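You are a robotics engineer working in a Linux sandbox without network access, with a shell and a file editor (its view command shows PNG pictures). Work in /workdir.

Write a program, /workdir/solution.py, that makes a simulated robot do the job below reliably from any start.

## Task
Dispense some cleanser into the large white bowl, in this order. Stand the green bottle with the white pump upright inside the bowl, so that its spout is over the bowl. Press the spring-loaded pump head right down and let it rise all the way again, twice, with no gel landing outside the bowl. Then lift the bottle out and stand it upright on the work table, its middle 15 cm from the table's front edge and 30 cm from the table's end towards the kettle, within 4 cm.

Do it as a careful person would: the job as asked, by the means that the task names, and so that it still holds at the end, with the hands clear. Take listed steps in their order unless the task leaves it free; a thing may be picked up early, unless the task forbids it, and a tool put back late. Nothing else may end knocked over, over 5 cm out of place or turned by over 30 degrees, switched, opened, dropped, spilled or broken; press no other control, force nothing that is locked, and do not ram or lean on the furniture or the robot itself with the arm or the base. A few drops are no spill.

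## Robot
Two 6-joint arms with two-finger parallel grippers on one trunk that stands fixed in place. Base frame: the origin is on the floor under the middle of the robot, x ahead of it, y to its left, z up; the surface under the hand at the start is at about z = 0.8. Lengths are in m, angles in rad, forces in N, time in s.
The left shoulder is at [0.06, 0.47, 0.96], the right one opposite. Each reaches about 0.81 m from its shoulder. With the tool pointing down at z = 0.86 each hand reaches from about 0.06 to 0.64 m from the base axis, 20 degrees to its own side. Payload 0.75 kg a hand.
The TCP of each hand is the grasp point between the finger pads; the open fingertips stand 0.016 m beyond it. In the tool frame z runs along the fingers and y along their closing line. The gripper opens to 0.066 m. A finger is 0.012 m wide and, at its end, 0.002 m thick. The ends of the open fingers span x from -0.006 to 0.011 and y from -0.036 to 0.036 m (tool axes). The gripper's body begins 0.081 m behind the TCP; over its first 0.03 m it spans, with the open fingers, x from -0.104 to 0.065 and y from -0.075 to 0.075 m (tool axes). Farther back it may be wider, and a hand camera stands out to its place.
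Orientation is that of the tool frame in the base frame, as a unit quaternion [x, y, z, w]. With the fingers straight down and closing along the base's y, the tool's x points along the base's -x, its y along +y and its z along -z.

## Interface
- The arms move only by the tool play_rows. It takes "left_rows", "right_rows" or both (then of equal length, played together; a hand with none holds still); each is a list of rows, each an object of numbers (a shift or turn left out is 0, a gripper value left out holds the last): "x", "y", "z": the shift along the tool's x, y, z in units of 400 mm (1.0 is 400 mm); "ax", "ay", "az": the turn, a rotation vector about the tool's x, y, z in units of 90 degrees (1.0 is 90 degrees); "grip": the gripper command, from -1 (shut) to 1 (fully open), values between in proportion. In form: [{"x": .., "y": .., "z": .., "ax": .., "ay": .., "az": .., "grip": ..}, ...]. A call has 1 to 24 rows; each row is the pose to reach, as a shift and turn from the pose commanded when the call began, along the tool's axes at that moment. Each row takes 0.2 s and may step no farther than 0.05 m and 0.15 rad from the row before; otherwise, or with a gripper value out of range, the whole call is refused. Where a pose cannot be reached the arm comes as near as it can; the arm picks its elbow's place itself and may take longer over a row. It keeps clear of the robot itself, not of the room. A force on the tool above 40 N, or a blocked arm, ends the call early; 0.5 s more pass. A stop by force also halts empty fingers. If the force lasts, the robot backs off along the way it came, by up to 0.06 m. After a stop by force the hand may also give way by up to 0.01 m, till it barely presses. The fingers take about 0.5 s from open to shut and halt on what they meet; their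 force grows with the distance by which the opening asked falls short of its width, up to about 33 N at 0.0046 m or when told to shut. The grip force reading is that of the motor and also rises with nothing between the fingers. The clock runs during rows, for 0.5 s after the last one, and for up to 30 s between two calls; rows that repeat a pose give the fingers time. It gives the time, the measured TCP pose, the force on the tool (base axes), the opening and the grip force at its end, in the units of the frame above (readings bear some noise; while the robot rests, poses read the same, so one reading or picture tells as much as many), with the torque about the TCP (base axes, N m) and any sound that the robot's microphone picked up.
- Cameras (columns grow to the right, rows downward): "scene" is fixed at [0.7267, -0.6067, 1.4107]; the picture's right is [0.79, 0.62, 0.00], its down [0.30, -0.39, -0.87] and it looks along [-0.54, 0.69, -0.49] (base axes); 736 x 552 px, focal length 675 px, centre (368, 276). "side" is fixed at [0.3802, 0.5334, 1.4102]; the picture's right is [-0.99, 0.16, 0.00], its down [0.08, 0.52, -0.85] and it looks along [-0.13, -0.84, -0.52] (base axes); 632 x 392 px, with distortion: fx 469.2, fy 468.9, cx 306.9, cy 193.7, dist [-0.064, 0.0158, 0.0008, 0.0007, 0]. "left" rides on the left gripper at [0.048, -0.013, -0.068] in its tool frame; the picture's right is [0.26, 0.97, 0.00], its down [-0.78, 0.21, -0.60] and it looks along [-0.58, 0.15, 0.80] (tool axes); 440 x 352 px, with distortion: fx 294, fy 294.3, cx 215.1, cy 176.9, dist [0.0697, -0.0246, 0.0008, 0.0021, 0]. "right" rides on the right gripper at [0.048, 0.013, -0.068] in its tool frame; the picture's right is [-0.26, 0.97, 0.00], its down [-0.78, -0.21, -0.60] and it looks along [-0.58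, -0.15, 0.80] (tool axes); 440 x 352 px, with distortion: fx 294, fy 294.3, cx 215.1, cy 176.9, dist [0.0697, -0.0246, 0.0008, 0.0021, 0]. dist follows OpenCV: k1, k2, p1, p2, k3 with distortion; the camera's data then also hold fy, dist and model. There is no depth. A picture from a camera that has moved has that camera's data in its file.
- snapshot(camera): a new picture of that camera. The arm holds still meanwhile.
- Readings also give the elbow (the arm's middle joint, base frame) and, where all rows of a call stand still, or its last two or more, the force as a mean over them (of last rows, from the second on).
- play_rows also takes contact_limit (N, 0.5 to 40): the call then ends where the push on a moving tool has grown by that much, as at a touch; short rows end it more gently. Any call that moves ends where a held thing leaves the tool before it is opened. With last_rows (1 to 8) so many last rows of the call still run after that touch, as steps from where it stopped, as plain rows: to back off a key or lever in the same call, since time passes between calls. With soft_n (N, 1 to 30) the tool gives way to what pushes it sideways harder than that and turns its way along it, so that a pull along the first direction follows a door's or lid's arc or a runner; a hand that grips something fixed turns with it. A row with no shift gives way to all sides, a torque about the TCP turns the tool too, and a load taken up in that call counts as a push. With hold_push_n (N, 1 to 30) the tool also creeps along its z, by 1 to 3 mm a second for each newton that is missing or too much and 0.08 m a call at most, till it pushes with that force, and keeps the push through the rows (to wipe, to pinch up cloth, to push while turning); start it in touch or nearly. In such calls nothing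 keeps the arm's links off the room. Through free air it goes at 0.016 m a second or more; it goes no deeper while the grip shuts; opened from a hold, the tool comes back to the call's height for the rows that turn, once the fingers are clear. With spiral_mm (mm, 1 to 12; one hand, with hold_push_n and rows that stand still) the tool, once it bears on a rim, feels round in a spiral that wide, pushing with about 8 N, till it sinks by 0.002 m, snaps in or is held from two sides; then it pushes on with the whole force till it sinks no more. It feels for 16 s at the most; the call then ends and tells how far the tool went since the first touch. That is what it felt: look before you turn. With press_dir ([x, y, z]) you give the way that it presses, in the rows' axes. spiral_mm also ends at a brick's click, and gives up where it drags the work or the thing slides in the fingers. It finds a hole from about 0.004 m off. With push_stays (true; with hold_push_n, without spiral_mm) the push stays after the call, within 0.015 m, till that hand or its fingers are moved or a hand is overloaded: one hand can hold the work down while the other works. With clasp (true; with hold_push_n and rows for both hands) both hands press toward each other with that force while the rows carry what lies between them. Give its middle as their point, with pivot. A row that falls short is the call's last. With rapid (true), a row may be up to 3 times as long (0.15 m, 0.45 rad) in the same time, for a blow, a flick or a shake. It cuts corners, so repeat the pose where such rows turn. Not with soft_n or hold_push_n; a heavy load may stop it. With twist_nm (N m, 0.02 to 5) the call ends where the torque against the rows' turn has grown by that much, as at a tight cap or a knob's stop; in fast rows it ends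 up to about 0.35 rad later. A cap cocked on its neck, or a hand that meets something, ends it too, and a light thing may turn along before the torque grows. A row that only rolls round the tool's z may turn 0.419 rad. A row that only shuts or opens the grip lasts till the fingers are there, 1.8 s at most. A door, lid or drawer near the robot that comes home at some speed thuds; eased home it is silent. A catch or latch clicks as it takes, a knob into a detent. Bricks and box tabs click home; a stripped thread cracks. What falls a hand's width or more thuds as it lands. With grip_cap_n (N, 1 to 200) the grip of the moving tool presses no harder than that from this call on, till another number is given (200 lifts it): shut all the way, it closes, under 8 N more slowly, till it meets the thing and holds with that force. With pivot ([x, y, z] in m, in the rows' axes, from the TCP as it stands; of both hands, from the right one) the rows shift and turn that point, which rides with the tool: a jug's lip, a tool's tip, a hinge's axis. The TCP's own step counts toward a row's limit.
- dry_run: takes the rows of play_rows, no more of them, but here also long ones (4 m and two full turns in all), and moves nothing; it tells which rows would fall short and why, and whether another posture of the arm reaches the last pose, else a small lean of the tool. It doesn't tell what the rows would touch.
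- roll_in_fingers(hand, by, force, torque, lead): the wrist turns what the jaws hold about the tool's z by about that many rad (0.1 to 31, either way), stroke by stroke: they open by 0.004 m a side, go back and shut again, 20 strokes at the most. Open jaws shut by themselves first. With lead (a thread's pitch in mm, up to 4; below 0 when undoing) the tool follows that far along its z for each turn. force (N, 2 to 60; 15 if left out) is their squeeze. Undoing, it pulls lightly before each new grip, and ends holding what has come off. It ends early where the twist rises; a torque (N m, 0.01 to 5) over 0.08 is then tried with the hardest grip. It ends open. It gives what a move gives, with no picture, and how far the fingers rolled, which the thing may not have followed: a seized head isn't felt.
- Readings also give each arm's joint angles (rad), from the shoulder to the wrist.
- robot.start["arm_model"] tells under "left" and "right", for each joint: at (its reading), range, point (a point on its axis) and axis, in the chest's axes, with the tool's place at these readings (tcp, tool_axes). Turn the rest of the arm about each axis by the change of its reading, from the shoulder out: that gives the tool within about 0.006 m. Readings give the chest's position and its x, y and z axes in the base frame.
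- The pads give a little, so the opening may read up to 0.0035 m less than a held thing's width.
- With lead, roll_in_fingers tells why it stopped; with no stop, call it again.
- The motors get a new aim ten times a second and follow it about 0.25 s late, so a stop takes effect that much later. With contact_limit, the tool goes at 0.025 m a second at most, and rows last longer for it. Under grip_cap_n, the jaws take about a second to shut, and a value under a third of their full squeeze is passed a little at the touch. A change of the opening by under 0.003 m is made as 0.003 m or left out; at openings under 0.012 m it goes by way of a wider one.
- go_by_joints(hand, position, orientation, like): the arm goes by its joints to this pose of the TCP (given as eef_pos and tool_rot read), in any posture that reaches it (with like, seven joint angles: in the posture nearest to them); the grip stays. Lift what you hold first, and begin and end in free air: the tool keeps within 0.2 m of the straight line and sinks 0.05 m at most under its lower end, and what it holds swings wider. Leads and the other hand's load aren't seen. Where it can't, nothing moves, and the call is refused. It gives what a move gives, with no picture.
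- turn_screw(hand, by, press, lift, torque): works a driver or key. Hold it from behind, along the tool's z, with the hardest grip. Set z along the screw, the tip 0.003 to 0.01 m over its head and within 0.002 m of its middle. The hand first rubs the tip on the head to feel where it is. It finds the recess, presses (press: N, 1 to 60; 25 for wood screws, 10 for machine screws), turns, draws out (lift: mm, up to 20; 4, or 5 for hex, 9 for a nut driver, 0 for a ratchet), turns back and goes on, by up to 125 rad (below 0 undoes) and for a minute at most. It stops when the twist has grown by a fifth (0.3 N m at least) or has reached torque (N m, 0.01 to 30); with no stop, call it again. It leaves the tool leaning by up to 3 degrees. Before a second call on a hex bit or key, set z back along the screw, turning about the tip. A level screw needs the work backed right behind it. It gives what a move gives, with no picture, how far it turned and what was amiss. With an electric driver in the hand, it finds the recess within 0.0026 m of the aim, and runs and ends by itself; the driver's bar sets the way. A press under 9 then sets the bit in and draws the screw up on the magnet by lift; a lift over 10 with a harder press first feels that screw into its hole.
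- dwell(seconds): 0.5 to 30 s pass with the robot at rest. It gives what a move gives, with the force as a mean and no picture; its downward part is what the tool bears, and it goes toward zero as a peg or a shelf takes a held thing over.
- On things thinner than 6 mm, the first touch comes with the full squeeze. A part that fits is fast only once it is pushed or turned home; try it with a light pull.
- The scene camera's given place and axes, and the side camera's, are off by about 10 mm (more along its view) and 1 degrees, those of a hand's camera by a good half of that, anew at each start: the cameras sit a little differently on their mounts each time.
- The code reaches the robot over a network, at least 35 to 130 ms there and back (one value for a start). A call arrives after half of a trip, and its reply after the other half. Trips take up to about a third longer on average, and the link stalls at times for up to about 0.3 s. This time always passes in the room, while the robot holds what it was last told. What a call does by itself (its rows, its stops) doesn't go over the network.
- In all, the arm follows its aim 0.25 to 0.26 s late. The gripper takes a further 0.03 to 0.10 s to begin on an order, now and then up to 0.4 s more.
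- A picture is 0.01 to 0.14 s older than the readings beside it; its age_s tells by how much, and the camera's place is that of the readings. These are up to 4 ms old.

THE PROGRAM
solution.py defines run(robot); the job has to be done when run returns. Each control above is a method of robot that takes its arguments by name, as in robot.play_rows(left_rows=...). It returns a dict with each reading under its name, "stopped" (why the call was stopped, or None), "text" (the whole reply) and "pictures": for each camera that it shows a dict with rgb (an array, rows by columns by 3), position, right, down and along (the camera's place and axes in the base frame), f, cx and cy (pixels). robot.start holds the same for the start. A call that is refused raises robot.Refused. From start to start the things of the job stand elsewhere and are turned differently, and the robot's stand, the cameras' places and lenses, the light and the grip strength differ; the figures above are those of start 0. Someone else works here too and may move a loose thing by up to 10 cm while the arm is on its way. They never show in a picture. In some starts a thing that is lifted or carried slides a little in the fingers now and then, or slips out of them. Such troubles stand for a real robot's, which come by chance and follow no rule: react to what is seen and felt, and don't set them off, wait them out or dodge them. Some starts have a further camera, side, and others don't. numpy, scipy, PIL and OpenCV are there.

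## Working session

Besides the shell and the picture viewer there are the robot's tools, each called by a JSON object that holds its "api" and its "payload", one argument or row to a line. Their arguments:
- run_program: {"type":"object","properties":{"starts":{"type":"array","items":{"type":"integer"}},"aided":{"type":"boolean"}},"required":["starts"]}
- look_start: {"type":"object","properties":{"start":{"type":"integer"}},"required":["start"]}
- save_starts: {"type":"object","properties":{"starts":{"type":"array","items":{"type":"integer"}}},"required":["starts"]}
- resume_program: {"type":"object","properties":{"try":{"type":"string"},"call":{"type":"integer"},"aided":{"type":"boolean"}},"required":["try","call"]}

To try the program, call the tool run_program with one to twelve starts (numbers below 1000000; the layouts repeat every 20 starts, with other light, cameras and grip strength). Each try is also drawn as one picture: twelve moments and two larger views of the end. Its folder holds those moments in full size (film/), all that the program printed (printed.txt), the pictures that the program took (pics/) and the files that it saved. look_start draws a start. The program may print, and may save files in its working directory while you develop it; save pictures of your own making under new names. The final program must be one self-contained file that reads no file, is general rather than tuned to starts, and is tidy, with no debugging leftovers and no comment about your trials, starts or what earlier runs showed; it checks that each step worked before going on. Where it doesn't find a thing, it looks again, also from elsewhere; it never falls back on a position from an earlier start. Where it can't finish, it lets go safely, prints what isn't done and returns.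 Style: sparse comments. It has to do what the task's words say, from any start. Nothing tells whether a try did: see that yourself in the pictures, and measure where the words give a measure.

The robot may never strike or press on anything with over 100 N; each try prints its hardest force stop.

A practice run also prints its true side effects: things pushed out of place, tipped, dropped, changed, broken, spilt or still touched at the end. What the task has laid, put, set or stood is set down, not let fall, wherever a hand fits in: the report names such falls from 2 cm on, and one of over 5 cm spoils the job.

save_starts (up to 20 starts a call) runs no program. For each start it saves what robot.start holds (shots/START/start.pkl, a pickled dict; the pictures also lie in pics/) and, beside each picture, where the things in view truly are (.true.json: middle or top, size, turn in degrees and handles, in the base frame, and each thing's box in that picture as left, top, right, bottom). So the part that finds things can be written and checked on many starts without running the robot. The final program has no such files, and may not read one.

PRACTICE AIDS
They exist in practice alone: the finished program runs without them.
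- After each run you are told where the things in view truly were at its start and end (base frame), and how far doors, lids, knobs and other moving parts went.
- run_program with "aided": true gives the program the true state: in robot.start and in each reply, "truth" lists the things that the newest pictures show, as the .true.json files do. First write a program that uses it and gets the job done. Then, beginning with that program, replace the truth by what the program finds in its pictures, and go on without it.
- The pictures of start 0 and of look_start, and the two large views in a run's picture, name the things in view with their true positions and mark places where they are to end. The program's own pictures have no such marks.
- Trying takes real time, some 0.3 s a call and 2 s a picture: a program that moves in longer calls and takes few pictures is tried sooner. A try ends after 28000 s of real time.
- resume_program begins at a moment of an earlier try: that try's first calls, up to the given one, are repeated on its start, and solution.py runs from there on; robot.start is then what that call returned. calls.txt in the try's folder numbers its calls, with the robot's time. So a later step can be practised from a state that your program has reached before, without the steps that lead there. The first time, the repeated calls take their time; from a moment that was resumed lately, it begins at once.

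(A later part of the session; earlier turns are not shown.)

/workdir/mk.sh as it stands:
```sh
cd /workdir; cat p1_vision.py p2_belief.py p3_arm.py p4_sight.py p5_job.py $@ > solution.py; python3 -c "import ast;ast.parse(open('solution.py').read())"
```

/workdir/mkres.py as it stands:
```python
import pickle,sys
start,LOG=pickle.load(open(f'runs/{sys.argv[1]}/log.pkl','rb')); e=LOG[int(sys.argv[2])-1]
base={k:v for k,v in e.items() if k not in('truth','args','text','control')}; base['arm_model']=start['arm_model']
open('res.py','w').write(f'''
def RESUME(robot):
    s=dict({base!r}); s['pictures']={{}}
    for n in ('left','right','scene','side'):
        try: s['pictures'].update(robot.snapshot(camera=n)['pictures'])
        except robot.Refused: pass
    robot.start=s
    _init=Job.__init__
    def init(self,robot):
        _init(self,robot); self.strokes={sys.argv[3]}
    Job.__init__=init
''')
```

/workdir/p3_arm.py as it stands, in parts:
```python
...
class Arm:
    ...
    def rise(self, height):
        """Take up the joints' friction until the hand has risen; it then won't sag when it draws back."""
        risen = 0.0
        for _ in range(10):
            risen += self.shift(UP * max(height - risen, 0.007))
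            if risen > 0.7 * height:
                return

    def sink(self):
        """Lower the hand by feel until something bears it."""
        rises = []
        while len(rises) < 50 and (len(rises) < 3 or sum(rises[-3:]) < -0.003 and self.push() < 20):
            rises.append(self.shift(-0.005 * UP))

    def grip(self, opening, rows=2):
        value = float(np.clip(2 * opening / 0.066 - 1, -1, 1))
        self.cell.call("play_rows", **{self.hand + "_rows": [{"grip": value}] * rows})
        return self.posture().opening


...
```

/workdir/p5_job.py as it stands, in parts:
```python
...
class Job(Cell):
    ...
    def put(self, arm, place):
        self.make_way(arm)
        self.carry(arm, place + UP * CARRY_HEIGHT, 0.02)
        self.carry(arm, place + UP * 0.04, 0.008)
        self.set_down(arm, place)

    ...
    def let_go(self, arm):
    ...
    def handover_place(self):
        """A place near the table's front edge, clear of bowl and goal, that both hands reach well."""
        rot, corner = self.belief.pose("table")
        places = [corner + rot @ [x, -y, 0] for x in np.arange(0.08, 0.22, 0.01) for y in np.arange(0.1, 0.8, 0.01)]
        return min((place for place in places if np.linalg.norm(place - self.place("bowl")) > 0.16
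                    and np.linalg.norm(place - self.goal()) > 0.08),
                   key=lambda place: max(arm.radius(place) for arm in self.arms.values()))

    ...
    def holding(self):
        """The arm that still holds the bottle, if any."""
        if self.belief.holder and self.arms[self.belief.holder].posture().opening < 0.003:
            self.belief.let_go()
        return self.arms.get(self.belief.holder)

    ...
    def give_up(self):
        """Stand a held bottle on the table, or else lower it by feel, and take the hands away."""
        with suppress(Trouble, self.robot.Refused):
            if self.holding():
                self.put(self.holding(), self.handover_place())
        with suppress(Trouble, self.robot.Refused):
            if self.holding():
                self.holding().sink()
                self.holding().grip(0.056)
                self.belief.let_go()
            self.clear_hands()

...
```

```bash
cd /workdir && python3 - <<'E'
s=open('p5_job.py').read()
s=s.replace('''            if self.holding():
                self.holding().sink()
                self.holding().grip(0.056)
                self.belief.let_go()
''','''            if arm := self.holding():
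                arm.sink()
                arm.grip(0.056)
                self.belief.let_go()
                arm.rise(0.01)
''').replace('''            if self.holding():
                self.put(self.holding(), self.handover_place())
''','''            if arm := self.holding():
                self.put(arm, self.handover_place())
''')
open('p5_job.py','w').write(s)
E
python3 mkres.py 023_start26 92 2; sh mk.sh dev.py res.py
```

```text
(no output)
```

{"api": "resume_program", "payload": {
  "try": "023_start26",
  "call": 92,
  "aided": true
}}

```text
start 26: the program ran to its end; ended at 325 s after 105 calls; force stops 0; side effects: none; picture: runs/024_start26/film.png
truly, at the start (base frame, m): cleanser bottle middle [0.598, 0.061, 0.871], turned -27.0 degrees; splash bowl middle [0.446, -0.195, 0.833], turned 159.0 degrees; cleanser pump middle [0.606, 0.057, 0.975], slid to -0.0 (shut 0.0, open 0.013); work table top [0.708, -0.219, 0.8], turned -180.0 degrees
truly, at the end (base frame, m): cleanser bottle middle [0.476, 0.135, 0.871], turned -43.0 degrees; splash bowl middle [0.446, -0.195, 0.833], turned 159.0 degrees; cleanser pump middle [0.483, 0.129, 0.975], slid to -0.0 (shut 0.0, open 0.013); work table top [0.708, -0.219, 0.8], turned -180.0 degrees
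truly, parts that move: cleanser pump slides from 0 (shut) to 13 (open) mm: -0 at the start, -0 to -0 on the way, -0 at the end; work table brush drawer slides from 0 (shut) to 328 (open) mm: 0 at the start, 0 to 0 on the way, 0 at the end; timer dial turns from 0 (shut) to 180 (open) degrees: 0 at the start, 0 to 0 on the way, 0 at the end; work table mask drawer slides from 0 (shut) to 328 (open) mm: -0 at the start, -0 to -0 on the way, -0 at the end; mist pump slides from 0 (shut) to 6 (open) mm: -0 at the start, -0 to -0 on the way, -0 at the end
Trouble: the left hand was stopped
Done: pumped twice into the bowl, and the bottle stands at its place.
```

```bash
cd /workdir && grep -B8 -A6 'was stopped' runs/024_start26/dev.txt | cut -c1-220; cat mk.sh; wc -l p*.py; cat p1_vision.py p2_belief.py
```

```text
#33 217 l d0 [637.1  23.  944.9] [13. -1. -0.] q [ 0.  -0.2] F [-11.   7.  -0.] 0.0298  [0.628, 0.016, 0.871] 0 -0.0
     see [15] left bottle q0.84 v0.39 mis1 [636.6  22.7 802.2] [0.2 0. ] inhand [ 3.2 -0.   1. ] [ -0.1 -12.4]
#35 219 l d20 [636.7  23.7 944.8] [14. -0. -0.] q [ 0.1 -0.1] F [-2.  2. -7.] 0.0298  [0.628, 0.016, 0.871] 0 -0.0
#36 221 l d71 [581.5  61.4 964.9] [12. -2. -1.] q [-0.  -0.3] F [ 19. -14.  -2.] 0.0083  [0.586, 0.041, 0.872] 1 -0.0
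     MISS [16] left bottle q0.09 v0.18 mis-1 [580.1  58.2 822.2] [0.4 1.2] inhand [ 3.2 -0.   1. ] [ -0.1 -12.4]
     MISS [16] left bottle q0.85 v0.18 mis32 [580.1  58.2 822.2] [0.4 1.2] inhand [ 3.2 -0.   1. ] [ -0.1 -12.4]
     see [16] left bottle q0.87 v0.18 mis7 [593.2  49.  802.1] [0.7 0.2] inhand [19.   0.2 22.9] [ -0.7 -11.5]
#38 226 l d100 [ 580.8   68.2 1059.9] [11. -1. -1.] q [ 0.  -0.1] F [-1. -0.  0.] 0.0 stopped in row 8 (left hand): the held thing left the tool; th [0.556, 0.071, 0.871] 0 -0.0
!! Trouble: the left hand was stopped
== recover
== withdraw
#39 227 r d0 [ 253.8 -361.2 1159.4] [100.   1.  15.] q [0. 2.] F [-1. -1. -4.] 0.0659  [0.556, 0.071, 0.871] 0 -0.0
== withdraw
#40 229 l d28 [ 575.7   93.9 1084.7] [39.  3. -1.] q [0.  0.7] F [-20.  15.  -9.] 0.0  [0.556, 0.071, 0.871] 0 -0.0
#42 233 l d0 [ 576.3   93.5 1085.7] [39.  3. -1.] q [0.  0.7] F [-7.  5.  0.] 0.0659  [0.556, 0.071, 0.871] 0 -0.0
cd /workdir; cat p1_vision.py p2_belief.py p3_arm.py p4_sight.py p5_job.py $@ > solution.py; python3 -c "import ast;ast.parse(open('solution.py').read())"
  307 p1_vision.py
  158 p2_belief.py
  152 p3_arm.py
  101 p4_sight.py
  454 p5_job.py
 1172 total
"""Stand the pump bottle in the bowl, pump twice, and stand it at its place on the table."""
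from contextlib import suppress
from copy import deepcopy
from itertools import product

import cv2
import numpy as np
from scipy.spatial.transform import Rotation

DEG = np.pi / 180
UP = np.array([0.0, 0.0, 1.0])
YAWS = np.arange(0, 360, 3) * DEG
GREEN, WHITE, ANY, DARK, TINT = range(5)

# Profiles from foot to top: radius, height, and the look of the edge from there on.
BOTTLE_PROFILE = np.array([
    [0, 0, GREEN], [0.0333, 0, GREEN], [0.036, 0.0044, GREEN], [0.036, 0.1066, GREEN], [0.0345, 0.111, GREEN],
    [0.016, 0.13, GREEN], [0.016, 0.142, GREEN], [0.005, 0.14201, ANY], [0.005, 0.1702, ANY],
    [0.0152, 0.17021, ANY], [0.0152, 0.1825, ANY], [0.0123, 0.186, ANY], [0, 0.18601, ANY]])
BOWL_PROFILE = np.array([
    [0, 0, ANY], [0.044, 0, ANY], [0.06, 0.012, ANY], [0.0685, 0.0215, ANY], [0.0735, 0.03, ANY],
    [0.0794, 0.046, ANY],
    [0.0842, 0.066, WHITE], [0, 0.06601, WHITE]])


def turn(vector):
    return cv2.Rodrigues(np.asarray(vector, float))[0]


def turn_of(matrix):
    return Rotation.from_matrix(matrix).as_rotvec()


def heading(angle):
    return np.stack([np.cos(angle), np.sin(angle), 0 * angle], -1)


def wrap(angle):
    return (angle + np.pi) % (2 * np.pi) - np.pi


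def unit(v):
    return v / (np.linalg.norm(v, axis=-1, keepdims=True) + 1e-12)


def jacobian(function, x, step=1e-5):
    base = function(x)
    return np.stack([(function(x + step * e) - base) / step for e in np.eye(len(x))], -1)


class View:
    """A picture as maps of lightness, greenness and what is not hidden, with its lens."""

    def __init__(self, name, picture):
        self.name = name
        self.pos = np.array(picture["position"], float)
        axes = np.stack([picture["right"], picture["down"], picture["along"]], 1)
        self.rot = Rotation.from_matrix(axes).as_matrix()
        self.f = np.array([picture["f"], picture.get("fy") or picture["f"]])
        self.centre = np.array([picture["cx"], picture["cy"]]) - 0.5
        self.dist = np.zeros(5) if picture.get("dist") is None else np.array(picture["dist"], float)
        self.rgb = np.asarray(picture["rgb"])
        r, g, b = np.moveaxis(cv2.GaussianBlur(self.rgb.astype(np.float32), (0, 0), 0.6), 2, 0)
        light = (r + g + b) / 3
        self.maps = np.dstack([light / 255, (g - 0.7 * r - 0.3 * b) / (light + 40), np.ones_like(light)])
        self.hide(np.pad(np.zeros_like(light[2:-2, 2:-2]), 2, constant_values=1))

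    def hide(self, mask):
        self.maps[mask > 0, 2] = 0
        self.blurred = {0: self.maps}

    def pixels(self, points):
        z = np.maximum(points[..., 2], 1e-3)
        x, y = np.clip(points[..., 0] / z, -1.5, 1.5), np.clip(points[..., 1] / z, -1.5, 1.5)
        k1, k2, p1, p2, k3 = self.dist
        r2 = x * x + y * y
        gain = 1 + r2 * (k1 + r2 * (k2 + r2 * k3))
        u = x * gain + 2 * p1 * x * y + p2 * (r2 + 2 * x * x)
        v = y * gain + 2 * p2 * x * y + p1 * (r2 + 2 * y * y)
        return np.stack([u, v], -1) * self.f + self.centre

    def sample(self, px, blur=0):
        if blur not in self.blurred:
            self.blurred[blur] = cv2.GaussianBlur(self.maps, (0, 0), blur)
        flat = px.reshape(-1, px.shape[-2], 2).astype(np.float32)
        values = cv2.remap(self.blurred[blur], flat, None, cv2.INTER_LINEAR, borderMode=cv2.BORDER_REPLICATE)
        return values.reshape(*px.shape[:-1], 3)


def contrast(inner, outer, kind):
    """How much the change from inner to outer looks like an edge of that kind; 1 is a clear one."""
    light, green = (inner[..., 0] - outer[..., 0]) / 0.05, (inner[..., 1] - outer[..., 1]) / 0.025
    score = np.select([kind == GREEN, kind == WHITE, kind == DARK, kind == TINT],
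                      [green + 0.35 * np.minimum(abs(light), 3), np.maximum(light, -0.3 * light) - 0.6 * green,
                       -light / 2, 1.6 * green + 0.15 * np.minimum(abs(light), 2)], np.hypot(light, green))
    return score * (np.minimum(inner[..., 2], outer[..., 2]) > 0.9)


class Lathe:
    """A solid of revolution about z."""

    def __init__(self, profile, middle):
        self.profile, self.middle = profile, np.array([0, 0, middle])

    def outline(self, eye, spacing):
        """Points of the silhouette seen from eye, with tangents, outward normals and kinds."""
        r, z, kinds = self.profile.T
        d, bearing = np.hypot(eye[0], eye[1]), np.arctan2(eye[1], eye[0])
        dr, dz = np.diff(r), np.diff(z)
        length = np.hypot(dr, dz)
        nr, nz = dz / length, -dr / length
        limit = nr * r[:-1] + nz * (z[:-1] - eye[2])
        rows = []
        for i in range(len(length)):
            if abs(limit[i]) < abs(nr[i] * d):
                n = int(max(1, length[i] / spacing))
                s = (np.arange(n) + 0.5) / n
                for a in np.arccos(limit[i] / (nr[i] * d)) * np.array([-1, 1]):
                    rows.append((r[i] + s * dr[i], z[i] + s * dz[i], a, nr[i], nz[i], 0, kinds[i]))
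            if i and nr[i - 1] * nz[i] > nz[i - 1] * nr[i]:
                a = np.linspace(-np.pi, np.pi, int(max(8, 2 * np.pi * r[i] / spacing)), endpoint=False)
                a = a[(nr[i - 1] * d * np.cos(a) - limit[i - 1]) * (nr[i] * d * np.cos(a) - limit[i]) < 0]
                rows.append((r[i], z[i], a, nr[i - 1] + nr[i], nz[i - 1] + nz[i], 1, kinds[i]))
        pr, pz, a, mr, mz, ring, kind = np.hstack([np.broadcast_arrays(*row) for row in rows])
        c, s = np.cos(a + bearing), np.sin(a + bearing)
        points = np.stack([pr * c, pr * s, pz], 1)
        tangents = np.where(ring[:, None] > 0, np.stack([-s, c, 0 * c], 1), np.stack([-mz * c, -mz * s, mr], 1))
        ray = points[:, None] + unit(eye - points)[:, None] * np.arange(0.003, 0.2, 0.004)[:, None]
        wall = np.interp(ray[..., 2], z, r, left=0, right=0)
        seen = (np.hypot(ray[..., 0], ray[..., 1]) > wall - 0.0005).all(1)
        return points[seen], tangents[seen], np.stack([mr * c, mr * s, mz], 1)[seen], kind[seen]


class Lines:
    """Straight edges, each as (start, end, outward direction, number of points, kind)."""

    def __init__(self, edges, middle):
        self.middle = np.array(middle, float)
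        parts = [(np.linspace(a, b, n), [unit(np.subtract(b, a))] * n, [out] * n, [kind] * n)
                 for a, b, out, n, kind in edges]
        self.parts = [np.concatenate(column) for column in zip(*parts)]

    def outline(self, eye, spacing):
        return self.parts


def seen_outline(view, shape, rot, shift, spacing):
    """The outline in the camera's frame: points, their outward directions across the line of sight, kinds."""
    distance = np.linalg.norm(rot @ shape.middle + shift)
    points, tangents, normals, kinds = shape.outline(-rot.T @ shift, spacing * distance / view.f[0])
    points = points @ rot.T + shift
    across = unit(np.cross(points, tangents @ rot.T))
    return points, across * np.where(np.sum(across * (normals @ rot.T), 1) < 0, -1, 1)[:, None], kinds


def find_edges(view, px, normals, kinds, reach):
    """For each outline point the offset to the likeliest edge along its normal, and that edge's weight."""
    steps = np.arange(-np.ceil(reach) - 2, np.ceil(reach) + 2.1, 0.5)
    line = px[:, None] + normals[:, None] * steps[:, None]
    side = (normals[:, ::-1] * [1, -1])[:, None]
    values = sum(view.sample(line + k * side) for k in (-1, 0, 1)) / 3
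    score = contrast(values[:, :-6], values[:, 6:], kinds[:, None])
    before, at, after, steps = score[:, :-2], score[:, 1:-1], score[:, 2:], steps[4:-4]
    worth = np.sqrt(np.maximum(at, 0)) * (at >= np.maximum(before, after)) * np.exp(-0.5 * (steps / reach) ** 2)
    best = np.arange(len(px)), worth.argmax(1)
    a, b, c = before[best], at[best], after[best]
    offsets = steps[best[1]] + 0.25 * np.clip((a - c) / np.minimum(a - 2 * b + c, -1e-6), -1, 1)
    return offsets, np.clip(b - 0.4, 0, 1) * (worth[best] > 0) * (np.minimum(a, c) != 0)


class Match:
    """A shape's pose in a camera's frame, fitted to the picture's edges from a guess."""

    def __init__(self, view, shape, expected, spread, guess, reaches):
        self.shape = shape
        self.rot = turn(guess[3:]) @ expected[0]
        self.middle = expected[0] @ shape.middle + expected[1] + guess[:3]
        prior = np.linalg.inv(spread)
        for reach in reaches:
            points, across, kinds = seen_outline(view, shape, self.rot, self.middle - self.rot @ shape.middle, 3)
            self.px = view.pixels(points)
            slope = jacobian(lambda d: view.pixels(points + d[:3] + np.cross(d[3:], points - self.middle)), np.zeros(6))
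            tangents = unit(view.pixels(points + 1e-4 * np.cross(across, unit(points))) - self.px)
            normals = tangents[:, ::-1] * [1, -1]
            normals *= np.sign(np.sum(normals * (view.pixels(points + 1e-4 * across) - self.px), 1))[:, None]
            offsets, weights = find_edges(view, self.px, normals, kinds, reach)
            rows, step = np.einsum("ni,nij->nj", normals, slope), np.zeros(6)
            for scale in reach * np.array([1, 0.5, 0.3, 0.3]):
                w = weights / (1 + ((offsets - rows @ step) / scale) ** 2) ** 2 / (reach / 1.5) ** 2
                self.information = rows.T @ (rows * w[:, None])
                step = np.linalg.solve(self.information + prior, rows.T @ (w * offsets) + prior @ self.gap(*expected))
            self.middle, self.rot = self.middle + step[:3], turn(step[3:]) @ self.rot
        visible = view.sample(self.px[None])[0, :, 2] > 0.9
        self.hits = weights * (abs(offsets - rows @ step) < 1.2)
        self.visible = visible.mean()
        self.quality = self.hits.sum() / max(visible.sum(), 20)
        self.surprise = self.gap(*expected) @ prior @ self.gap(*expected)
        self.merit = self.quality * self.visible ** 0.5 - 0.005 * self.surprise

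    def gap(self, rot, shift):
        return np.r_[rot @ self.shape.middle + shift - self.middle, turn_of(rot @ self.rot.T)]


def search(view, shape, expected, spread, count=4000):
    """The best match among poses drawn round the expected one, or None if the shape is out of view."""
    random = np.random.default_rng(0)
    points, across, kinds = seen_outline(view, shape, *expected, 3)
    middle = expected[0] @ shape.middle + expected[1]
    in_view = np.flatnonzero((abs(view.pixels(points) - view.centre) < view.centre + 60).all(1))
    if not len(in_view) or (middle[2] < 0.01 and isinstance(shape, Lathe)):
        return None
    pick = in_view[np.linspace(0, len(in_view) - 1, 64).astype(int)]
    points, across, kinds = points[pick], across[pick], kinds[pick]
    pixel = np.linalg.norm(points, axis=1, keepdims=True) / view.f[0]
    effect = np.hstack([across, np.cross(points - middle, across)]) / pixel
    prior = np.linalg.inv(spread)

    def scores(guesses, width):
        sides = []
        for side in (points - width * pixel * across, points + width * pixel * across):
            moved = side + guesses[:, None, :3] + np.cross(guesses[:, None, 3:], side - middle)
            sides.append(view.sample(view.pixels(moved), width / 3))
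        fit = np.clip(contrast(*sides, kinds), -1, 2).mean(1)
        return fit - 0.005 * np.einsum("ni,ij,nj->n", guesses, prior, guesses)

    guesses = random.standard_normal((count, 6)) @ np.linalg.cholesky(spread).T
    guesses = guesses[np.argsort(-scores(guesses, 6))]
    seeds = []
    while len(seeds) < 6 and len(guesses):
        seeds.append(guesses[0])
        guesses = guesses[np.std((guesses - guesses[0]) @ effect.T, axis=1) > 6]
    seeds = np.array(seeds)
    for width in (5, 4, 3):
        jitter = np.linalg.cholesky(np.linalg.inv(prior + effect.T @ effect / len(effect) / (0.5 * width) ** 2))
        guesses = seeds[:, None] + random.standard_normal((1, 150, 6)) @ jitter.T
        best = scores(guesses.reshape(-1, 6), width).reshape(len(seeds), -1).argmax(1)
        seeds = guesses[np.arange(len(seeds)), best]
    matches = [Match(view, shape, expected, spread, seed, (6, 5, 4, 3, 2, 2)) for seed in (*seeds, np.zeros(6))]
    return max(matches, key=lambda match: match.merit)


def scan(view, shape, rot, pos, places, tilt, where=True):
    """How well the tilted shape fits the picture at each place of a grid, for a camera at (rot, pos)."""
    fit, where = np.zeros(places.shape[:2], np.float32), np.broadcast_to(where, places.shape[:2])
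    for i, j in product(range(0, fit.shape[0], 10), range(0, fit.shape[1], 10)):
        block = np.s_[i:i + 10, j:j + 10]
        shifts = (places[block] - pos) @ rot
        centre = shifts.mean((0, 1))
        middle = centre + rot.T @ tilt @ shape.middle
        in_view = middle[2] > 0.12 and (abs(middle[:2]) < middle[2] * view.centre / view.f + 0.15).all()
        if in_view and where[block].any():
            points, across, kinds = seen_outline(view, shape, rot.T @ tilt, centre, 5)
            points = points + (shifts - centre)[:, :, None]
            sides = [view.sample(view.pixels(points + side * across), 2) for side in (-0.008, 0.008)]
            fit[block] = np.clip(contrast(*sides, kinds), -1, 2).mean(-1) * where[block]
    return fit


def spout_votes(view, match):
    """Evidence for each of YAWS as the spout's direction: its white bar, and the label that lies under it."""
    foot = match.middle - match.rot @ match.shape.middle
    ways, axis = heading(YAWS) @ match.rot.T, match.rot[:, 2]
    head = foot + 0.1755 * axis
    bar = head + ways[:, None] * np.linspace(0.02, 0.056, 13)[:, None]
    across = unit(np.cross(ways[:, None], bar)) * (0.0036 + 2.5 * np.linalg.norm(head) / view.f[0])
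    middle, left, right = (view.sample(view.pixels(bar + side * across)) / [0.05, 0.025, 1] for side in (0, 1, -1))
    ridge = np.sqrt(np.clip(np.sum(((middle - left) * (middle - right))[..., :2], -1), 0, 4))
    clear = np.linalg.norm(np.cross(unit(bar), head), axis=-1) > 0.019
    clear &= np.minimum(middle, np.minimum(left, right))[..., 2] > 0.9
    votes = np.mean((ridge - 0.6) * clear, 1)

    wall = view.sample(view.pixels(foot + 0.036 * ways[:, None] + np.outer([0.099, 0.08, 0.07, 0.06, 0.05], axis)))
    green, label = wall[:, 0, 1], np.median(wall[:, 1:, 1], 1)
    facing = (ways @ unit(-foot - 0.06 * axis) > 0.35) & (wall[..., 2].min(1) > 0.9)
    whiter = np.clip((green - label) / 0.04 - 0.7, -0.7, 0.7) * facing
    return votes + (abs(wrap(YAWS[:, None] - YAWS)) < 64 * DEG) @ whiter / 15


def finger_edges(opening):
    """Per finger, in the tool's frame: the tip's two corners and the directions of the edges that lead back."""
    for side in (-1, 1):
        y = side * opening / 2
        yield (np.array([0.0069, y + side * 0.0022, 0.0164]), np.array([0.21, side * 0.409, -1]),
               np.array([-0.0029, y, 0.0164]), np.array([-0.347, side * 0.0927, -1]))


def finger_shape(opening):
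    edges = []
    for near, near_back, far, far_back in finger_edges(opening):
        edges += [(near + 0.002 * near_back, near + 0.03 * near_back, [1, 0, 0], 24, DARK),
                  (far + 0.002 * far_back, far + 0.04 * far_back, [-1, 0, 0], 24, DARK),
                  (far + [0.0015, 0, 0], far + [0.0083, 0, 0], [0, 0, 1], 12, DARK)]
    return Lines(edges, [0, 0, 0.01])


def hide_fingers(view, rot, shift, opening):
    mask = np.zeros(view.maps.shape[:2], np.uint8)
    for near, near_back, far, far_back in finger_edges(opening):
        back = np.linspace(0, 0.07, 15)[:, None]
        corners = np.vstack([near + back * near_back, far + back * far_back, far + [0.0098, 0, 0]])
        cv2.fillConvexPoly(mask, cv2.convexHull(view.pixels(corners @ rot.T + shift).astype(np.int32)), 1)
    view.hide(cv2.dilate(mask, np.ones((7, 7), np.uint8)))


BOTTLE, BOWL = Lathe(BOTTLE_PROFILE, 0.12), Lathe(BOWL_PROFILE, 0.066)
TABLE = Lines([([0, -0.01, 0], [0, -0.25, 0], [-1, 0, 0], 50, TINT),
               ([0.01, 0, 0], [0.2, 0, 0], [0, 1, 0], 50, TINT)], [0, 0, 0])


HANDS = ("right", "left")
NECK = 0.139


class Posture:
    """A hand's pose as read, with the axes of its joints."""

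    def __init__(self, model, readings, hand):
        self.pos = np.array(readings[hand + "_eef_pos"], float)
        self.rot = Rotation.from_quat(readings[hand + "_tool_rot"]).as_matrix()
        self.opening = readings[hand + "_opening"]
        self.joints = np.array(readings[hand + "_joint angles"])
        rot, shift, axes, points = np.eye(3), np.zeros(3), [], []
        for axis, point, at, angle in zip(np.array(model["axis"]), np.array(model["point"]), model["at"], self.joints):
            if axis.any():
                axes.append(rot @ axis)
                points.append(rot @ point + shift)
                step = turn(axis * (angle - at))
                rot, shift = rot @ step, shift + rot @ (point - step @ point)
        self.axes, self.points = np.array(axes), np.array(points) - (rot @ model["tcp"] + shift)

    def bent(self, offsets):
        """The pose with the joints turned on by these offsets."""
        rot, shift = np.eye(3), np.zeros(3)
        for axis, point, offset in zip(self.axes, self.points, offsets):
            step = turn(axis * offset)
            rot, shift = rot @ step, shift + rot @ (point - step @ point)
        return rot @ self.rot, self.pos + shift


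class Belief:
    """A Kalman filter over where the things are and how far the arms and cameras are off their readings."""

    JOINTS = np.array([1.1, 0.5, 0.5, 3.0, 1.4, 3.5]) * DEG
    SLOP = np.array([0.0012] * 3 + [0.3 * DEG] * 3)

    def __init__(self, start):
        blocks = {"height": ([0.8], [0.003]),
                  "table": ([0.3, 0.43, 0], [0.06, 0.08, 2 * DEG]),
                  "bowl": ([0.42, -0.15, 0], [0.12, 0.2, 0.0005]),
                  "bottle": ([0.48, 0, 0, 0, 0], [0.12, 0.2, 0.0005, 0.002, 0.002])}
        for camera in ("scene", "side"):
            blocks[camera] = np.zeros(6), [0.01] * 3 + [0.8 * DEG] * 3
        self.mounts, self.postures, self.holder = {}, {}, None
        for hand in HANDS:
            blocks[hand + " mount"] = np.zeros(6), [0.005] * 3 + [0.45 * DEG] * 3
            blocks[hand + " joints"] = np.zeros(6), self.JOINTS
            blocks[hand + " slop"] = np.zeros(6), self.SLOP
            view, posture = View(hand, start["pictures"][hand]), Posture(start["arm_model"][hand], start, hand)
            self.mounts[hand] = posture.rot.T @ view.rot, posture.rot.T @ (view.pos - posture.pos)
            self.postures[hand] = posture
        ends = np.cumsum([len(mean) for mean, _ in blocks.values()])
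        self.at = {name: np.arange(end - len(blocks[name][0]), end) for name, end in zip(blocks, ends)}
        self.x = np.concatenate([mean for mean, _ in blocks.values()])
        self.cov = np.diag(np.concatenate([sigma for _, sigma in blocks.values()]) ** 2)

    def loosen(self, name, sigma):
        """Add doubt: a spread for each number, or rows of changes that go together."""
        rows = np.diag(sigma) if np.ndim(sigma) == 1 else np.array(sigma)
        self.cov[np.ix_(self.at[name], self.at[name])] += rows.T @ rows

    def reset(self, name, mean, sigma):
        self.x[self.at[name]] = mean
        self.cov[self.at[name]] = self.cov[:, self.at[name]] = 0
        self.loosen(name, sigma)

    def arm_moved(self, hand, posture):
        before, self.postures[hand] = self.postures[hand], posture
        distance = np.linalg.norm(posture.pos - before.pos) + 0.15 * np.linalg.norm(turn_of(posture.rot @ before.rot.T))
        keep, slop = np.exp(-distance / 0.15), self.at[hand + " slop"]
        self.x[slop] *= keep
        self.cov[slop] *= keep
        self.cov[:, slop] *= keep
        self.loosen(hand + " slop", self.SLOP * np.sqrt(1 - keep ** 2))

    def tool(self, hand, x=None):
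        """The hand's true pose."""
        x = self.x if x is None else x
        (rot, pos), slop = self.postures[hand].bent(x[self.at[hand + " joints"]]), x[self.at[hand + " slop"]]
        return turn(slop[3:]) @ rot, pos + slop[:3]

    def mount(self, hand, x):
        error, (rot, shift) = x[self.at[hand + " mount"]], self.mounts[hand]
        return turn(error[3:]) @ rot, shift + error[:3]

    def camera(self, view, x):
        if view.name not in HANDS:
            error = x[self.at[view.name]]
            return turn(error[3:]) @ view.rot, view.pos + error[:3]
        (tool_rot, tool_pos), (rot, shift) = self.tool(view.name, x), self.mount(view.name, x)
        return tool_rot @ rot, tool_pos + tool_rot @ shift

    def pose(self, thing, x=None):
        """A thing's turn and the place of its foot. A held bottle is counted from the hand and swings at its neck."""
        x = self.x if x is None else x
        v, top = x[self.at[thing]], UP * x[self.at["height"]]
        if thing == "table":
            return turn(UP * v[2]), top + [v[0], v[1], 0]
        if thing == "bowl":
            return np.eye(3), top + v
        rot, neck = turn([v[3], v[4], 0]), top + v[:3] + UP * NECK
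        if self.holder:
            tool_rot, tool_pos = self.tool(self.holder, x)
            rot, neck = tool_rot @ self.hold.T @ rot, tool_pos + tool_rot @ self.hold.T @ v[:3]
        return rot, neck - NECK * rot[:, 2]

    def take(self, hand):
        (rot, foot), (tool_rot, tool_pos) = self.pose("bottle"), self.tool(hand)
        self.holder, self.hold = hand, rot.T @ tool_rot
        self.reset("bottle", np.r_[rot.T @ (foot - tool_pos) + NECK * UP, 0, 0], [0.002] * 3 + [1.5 * DEG] * 2)

    def let_go(self):
        rot, foot = self.pose("bottle")
        self.holder = None
        self.reset("bottle", np.r_[foot[:2], foot[2] - self.x[self.at["height"]], 0, 0], [0.004] * 3 + [1 * DEG] * 2)

    def in_camera(self, view, thing, x=None):
        x = self.x if x is None else x
        if thing == "fingers":
            rot, shift = self.mount(view.name, x)
            return rot.T, -rot.T @ shift
        (camera_rot, camera_pos), (rot, pos) = self.camera(view, x), self.pose(thing, x)
        return camera_rot.T @ rot, camera_rot.T @ (pos - camera_pos)

    def spread(self, view, thing, shape):
        first = self.in_camera(view, thing)[0]

        def place(x):
            rot, shift = self.in_camera(view, thing, x)
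            return np.r_[rot @ shape.middle + shift, turn_of(rot @ first.T)]

        slope = jacobian(place, self.x)
        return slope @ self.cov @ slope.T

    def search(self, view, thing, shape, count=3000):
        spread = 2 * self.spread(view, thing, shape) + np.diag(np.square([0.002] * 3 + [0.5 * DEG] * 3))
        return search(view, shape, self.in_camera(view, thing), spread, count)

    def fuse(self, view, thing, match, limit=25):
        """Take a match in, unless it is too far from what was expected."""
        information = match.information / max(1, match.hits.sum() / 12)
        flaw = np.diag(np.square([0.0004] * 3 + [0.25 * DEG] * 3))
        information = np.linalg.solve(np.eye(6) + information @ flaw, information)
        x = self.x
        for _ in range(3):
            slope = jacobian(lambda y: match.gap(*self.in_camera(view, thing, y)), x)
            gap = match.gap(*self.in_camera(view, thing, x)) + slope @ (self.x - x)
            weight = np.linalg.solve(np.eye(6) + information @ slope @ self.cov @ slope.T, information)
            gain = self.cov @ slope.T @ weight
            x = self.x - gain @ gap
        match.misfit = gap @ weight @ gap
        if match.misfit > limit:
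            return False
        cov = self.cov - gain @ slope @ self.cov
        self.x, self.cov = x, (cov + cov.T) / 2
        return True
```

```bash
cd /workdir && cat p3_arm.py p4_sight.py
```

```text
LEVEL = np.array([[0.0, 0, 1], [0, 1, 0], [-1, 0, 0]])


class Trouble(Exception):
    pass


def level(pitch, swing=0.0):
    """The attitude that is pitched down and swung about the vertical, with the closing line level."""
    return Rotation.from_euler("XY", [-swing, pitch]).as_euler("YXZ") * [1, -1, 1]


class Arm:
    """One arm. Its attitude is (pitch down, swing to the left, roll), counted from the line shoulder - hand."""

    def __init__(self, cell, hand):
        self.cell, self.hand = cell, hand
        self.model = cell.readings["arm_model"][hand]
        points = np.array(self.model["point"])
        self.shoulder = points[1] + cell.readings["chest position"]
        self.span = np.linalg.norm(points[3] - points[1]) + np.linalg.norm(points[5] - points[3])
        self.length = np.linalg.norm(self.model["tcp"] - points[5])

    def posture(self):
        return self.cell.belief.postures[self.hand]

    def pose(self):
        return self.cell.belief.tool(self.hand)

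    def push(self):
        return self.cell.readings[self.hand + "_contact_force"][2]

    def bearing(self, pos):
        return np.arctan2(pos[1] - self.shoulder[1], pos[0] - self.shoulder[0])

    def radius(self, pos):
        return np.linalg.norm((pos - self.shoulder)[:2])

    def rotation(self, pos, attitude):
        pitch, swing, roll = attitude
        return turn(UP * self.bearing(pos)) @ LEVEL @ Rotation.from_euler("YXZ", [pitch, -swing, roll]).as_matrix()

    def attitude(self, pos, rot):
        return Rotation.from_matrix(LEVEL.T @ turn(-UP * self.bearing(pos)) @ rot).as_euler("YXZ") * [1, -1, 1]

    def reaches(self, pos, attitude, spare=0.004):
        wrist = pos - self.length * self.rotation(pos, attitude)[:, 2] - self.shoulder
        return np.linalg.norm(wrist) < self.span - spare and np.linalg.norm(wrist[:2]) > 0.08

    def in_reach(self, pos, attitude, spare=0.004):
        """The place, drawn in towards the shoulder if it is too far."""
        places = pos - np.arange(0, 0.2, 0.005)[:, None] * heading(self.bearing(pos))
        return next((place for place in places if self.reaches(place, attitude, spare)), pos)

    def play(self, poses, **options):
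        """Play poses as steps from the pose as read, so that the arm's present lag is carried along."""
        rot, pos, bend = self.posture().rot, self.posture().pos, self.posture().joints[5]
        for first in range(0, len(poses), 24):
            rows = []
            for next_rot, next_pos in poses[first:first + 24]:
                values = np.r_[rot.T @ (next_pos - pos) / 0.4, turn_of(rot.T @ next_rot) / (np.pi / 2)]
                rows.append(dict(zip(("x", "y", "z", "ax", "ay", "az"), values.tolist())))
            reply = self.cell.call("play_rows", **{self.hand + "_rows": rows}, **options)
            rot, pos = next_rot, next_pos
            if reply["stopped"]:
                break
        if bend * self.posture().joints[5] < 0:
            self.cell.call("dwell", seconds=1.5)  # the hand sways once the wrist has passed through straight
        return reply["stopped"]

    def step(self, target, attitude, pace=0.028, **options):
        """One eased, straight move towards a true pose; gives why it was stopped, if it was."""
        now, (true_rot, true_pos) = self.posture(), self.pose()
        error = turn_of(now.rot.T @ true_rot)
        end = target - (true_pos - now.pos)
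        begin = self.attitude(now.pos, now.rot)
        change = wrap(np.array(attitude) - [error[1], 0, error[2]] - begin)
        turning = np.linalg.norm(change) + abs(wrap(self.bearing(end) - self.bearing(now.pos)))
        count = int(max(np.linalg.norm(end - now.pos) / pace, turning / 0.08)) + 2
        poses = []
        for share in (1 - np.cos(np.linspace(0, np.pi, count + 1)[1:])) / 2:
            pos = now.pos + share * (end - now.pos)
            poses.append((self.rotation(pos, begin + share * change), pos))
        return self.play(poses, **options)

    def move(self, target, attitude, within=0.02, pace=0.028):
        """Go to a true pose, correcting for the joints' lag, and pushing on a little where they stick."""
        error, extra = target - self.pose()[1], 0.0
        for attempt in range(10):
            if self.step(target + extra * unit(error), attitude, pace) or self.push() > 26:
                raise Trouble(f"the {self.hand} hand was stopped")
            before, error = np.linalg.norm(error), target - self.pose()[1]
            if np.linalg.norm(error) < within + 0.0002 * attempt:
                return
            extra = 0.002 if attempt and np.linalg.norm(error) > 0.75 * before else 0.0
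        if np.linalg.norm(error) > within + 0.005:
            raise Trouble(f"the {self.hand} hand fell {np.linalg.norm(error):.3f} m short")

    def shift(self, by):
        """Shift the hand's aim without turning it; gives how far the hand rose."""
        before = self.posture()
        shares = np.linspace(0, 1, int(np.linalg.norm(by) / 0.015) + 2)[1:]
        self.play([(before.rot, before.pos + share * by) for share in shares])
        return self.posture().pos[2] - before.pos[2]

    def rise(self, height):
        """Take up the joints' friction until the hand has risen; it then won't sag when it draws back."""
        risen = 0.0
        for _ in range(10):
            risen += self.shift(UP * max(height - risen, 0.007))
            if risen > 0.7 * height:
                return

    def sink(self):
        """Lower the hand by feel until something bears it."""
        rises = []
        while len(rises) < 50 and (len(rises) < 3 or sum(rises[-3:]) < -0.003 and self.push() < 20):
            rises.append(self.shift(-0.005 * UP))

    def grip(self, opening, rows=2):
        value = float(np.clip(2 * opening / 0.066 - 1, -1, 1))
        self.cell.call("play_rows", **{self.hand + "_rows": [{"grip": value}] * rows})
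        return self.posture().opening


class Cell:
    """The robot, its latest readings and what it believes."""

    def __init__(self, robot):
        self.robot, self.readings = robot, dict(robot.start)
        self.belief = Belief(robot.start)
        self.arms = {hand: Arm(self, hand) for hand in HANDS}
        self.fixed = [name for name in ("scene", "side") if name in robot.start["pictures"]]

    def call(self, control, **arguments):
        reply = getattr(self.robot, control)(**arguments)
        self.readings.update(reply)
        if control != "snapshot":
            for hand, arm in self.arms.items():
                self.belief.arm_moved(hand, Posture(arm.model, self.readings, hand))
        return reply

    def look(self, name):
        view = View(name, self.call("snapshot", camera=name)["pictures"][name])
        if name in HANDS:
            posture, (rot, shift) = self.arms[name].posture(), self.belief.mounts[name]
            posture.rot = view.rot @ rot.T
            posture.pos = view.pos - posture.rot @ shift
            hide_fingers(view, *self.belief.in_camera(view, "fingers"), posture.opening)
        return view


SHAPES = {"bottle": BOTTLE, "bowl": BOWL, "table": TABLE}
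GRID = np.dstack(np.meshgrid(np.arange(0.2, 0.795, 0.01), np.arange(-0.55, 0.445, 0.01), indexing="ij"))
NEARBY = np.dstack([*np.mgrid[-2:3, -2:3] * 0.01, np.zeros((5, 5))])
BOWL_FLOOR, BOWL_RIM, BOTTLE_RADIUS = 0.007, 0.066, 0.036

# How a fallen bottle rests, on the table or in the bowl: its lean, the height of its middle, the lean's doubt.
FALLEN = [(90 * DEG, BOTTLE_RADIUS, 0.1), (67 * DEG, 0.062, 0.14), (40 * DEG, 0.075, 0.2)]


def peak(fit):
    return GRID[np.unravel_index(fit.argmax(), fit.shape)]


class Sight:
    """Finds and follows the things in pictures that were taken with the arms as they stand."""

    def __init__(self, belief):
        self.belief = belief
        self.votes = np.zeros(len(YAWS))

    def spout(self):
        return YAWS[np.argmax(self.votes + 0.5 * (np.roll(self.votes, 1) + np.roll(self.votes, -1)))]

    def see(self, view, thing, quality=0.45, visible=0.2):
        """Look for a thing where it is expected. Gives how sure the sighting is, 0 for none."""
        match = self.belief.search(view, thing, SHAPES[thing])
        if not match or match.quality < quality or match.visible < visible or not self.belief.fuse(view, thing, match):
            return 0
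        if thing == "bottle" and not self.belief.holder:
            self.votes = self.votes + spout_votes(view, match)
        return (match.quality - 0.3) * match.visible

    def choose(self, views, thing, guesses, least=0.4):
        """Keep the guess, a mean and a spread of the thing's state, that the pictures bear out best, if any."""
        belief = self.belief
        before = best = least, belief.x, belief.cov, self.votes
        for mean, sigma in guesses:
            belief.x, belief.cov, self.votes = before[1].copy(), before[2].copy(), before[3] * (thing != "bottle")
            belief.reset(thing, mean, sigma)
            tilt, foot = belief.pose(thing)
            fits = [scan(view, SHAPES[thing], *belief.camera(view, belief.x), foot + NEARBY, tilt) for view in views]
            sureness = sum(self.see(views[i], thing, 0.5) for i in np.argsort(-np.max(fits, (1, 2))))
            if sureness > best[0]:
                best = sureness, belief.x, belief.cov, self.votes
        belief.x, belief.cov, self.votes = best[1:]
        return best is not before

    def scans(self, views, thing, offset=(0, 0, 0), tilt=np.eye(3), where=True):
        """How well the thing fits at each place of the grid: in all the pictures together, and in each."""
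        belief = self.belief
        places = np.dstack([GRID, np.full(GRID.shape[:2], belief.x[belief.at["height"]])]) + offset
        fits = [scan(view, SHAPES[thing], *belief.camera(view, belief.x), places, tilt, where) for view in views]
        return sum(cv2.dilate(fit, np.ones((5, 5))) + 0.3 * fit for fit in fits), fits

    def greens(self, view):
        """A copy of the view that shows only what is greener than the table."""
        rot, pos = self.belief.camera(view, self.belief.x)
        top = np.dstack([GRID, np.full(GRID.shape[:2], self.belief.pose("table")[1][2])])
        table = view.sample(view.pixels((top[10:45] - pos) @ rot), 2)
        usual = np.percentile(table[table[..., 2] > 0.9][:, 1], 70) if table[..., 2].max() > 0.9 else 0
        copy = deepcopy(view)
        copy.maps[..., 0], copy.maps[..., 1] = 0, np.clip(view.maps[..., 1] - usual, 0.02, 0.06)
        copy.hide(view.maps[..., 2] == 0)
        return copy

    def find(self, views, thing):
        """Look for the bottle or the bowl standing anywhere on the table."""
        together, fits = self.scans(views, thing)
        places = []
        for fit in [together] * 3 + fits:
            for place in places if fit is together else []:
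                fit = np.where(np.linalg.norm(GRID - place, axis=2) < 0.04, 0, fit)
            if fit.max() > 0.25 and all(np.linalg.norm(peak(fit) - place) > 0.03 for place in places):
                places.append(peak(fit))
        guesses = []
        for place in places:
            if thing == "bowl":
                guesses.append(([*place, 0], [0.015, 0.015, 0.0005]))
            elif np.linalg.norm(place - self.belief.pose("bowl")[1][:2]) < 0.04:
                guesses.append(([*place, BOWL_FLOOR, 0, 0], [0.015, 0.015, 0.003, 0.03, 0.03]))
            else:
                guesses.append(([*place, 0, 0, 0], [0.015, 0.015, 0.0005, 0.002, 0.002]))
        return self.choose(views, thing, guesses)

    def find_fallen(self, views):
        """Look for the bottle lying on the table or leaning in the bowl."""
        greens, guesses = [self.greens(view) for view in views], []
        in_bowl = np.linalg.norm(GRID - self.belief.pose("bowl")[1][:2], axis=2) < 0.045
        for way, (lean, height, doubt) in product(heading(np.radians(np.arange(0, 360, 15))), FALLEN):
            pivot = np.cross(UP, way)
            axis = turn(pivot * lean)[:, 2]
            offset = height * UP - 0.07 * axis
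            fit = self.scans(greens, "bottle", offset, turn(pivot * lean), in_bowl == (height > BOTTLE_RADIUS))[0]
            neck = np.r_[peak(fit), height] + (NECK - 0.07) * axis
            sigma = [[0.012, 0, 0, 0, 0], [0, 0.012, 0, 0, 0], [0, 0, 0.3 * (height - 0.033), 0, 0],
                     doubt * np.r_[NECK * np.cross(pivot, axis), pivot[:2]],
                     0.13 * np.r_[0.07 * np.cross(UP, axis), -lean * way[:2]]]
            guesses.append((fit.max(), [*(neck - NECK * UP), *(lean * pivot[:2])], sigma))
        return self.choose(views, "bottle", [guess[1:] for guess in sorted(guesses, key=lambda g: -g[0])[:8]], 0.5)
```

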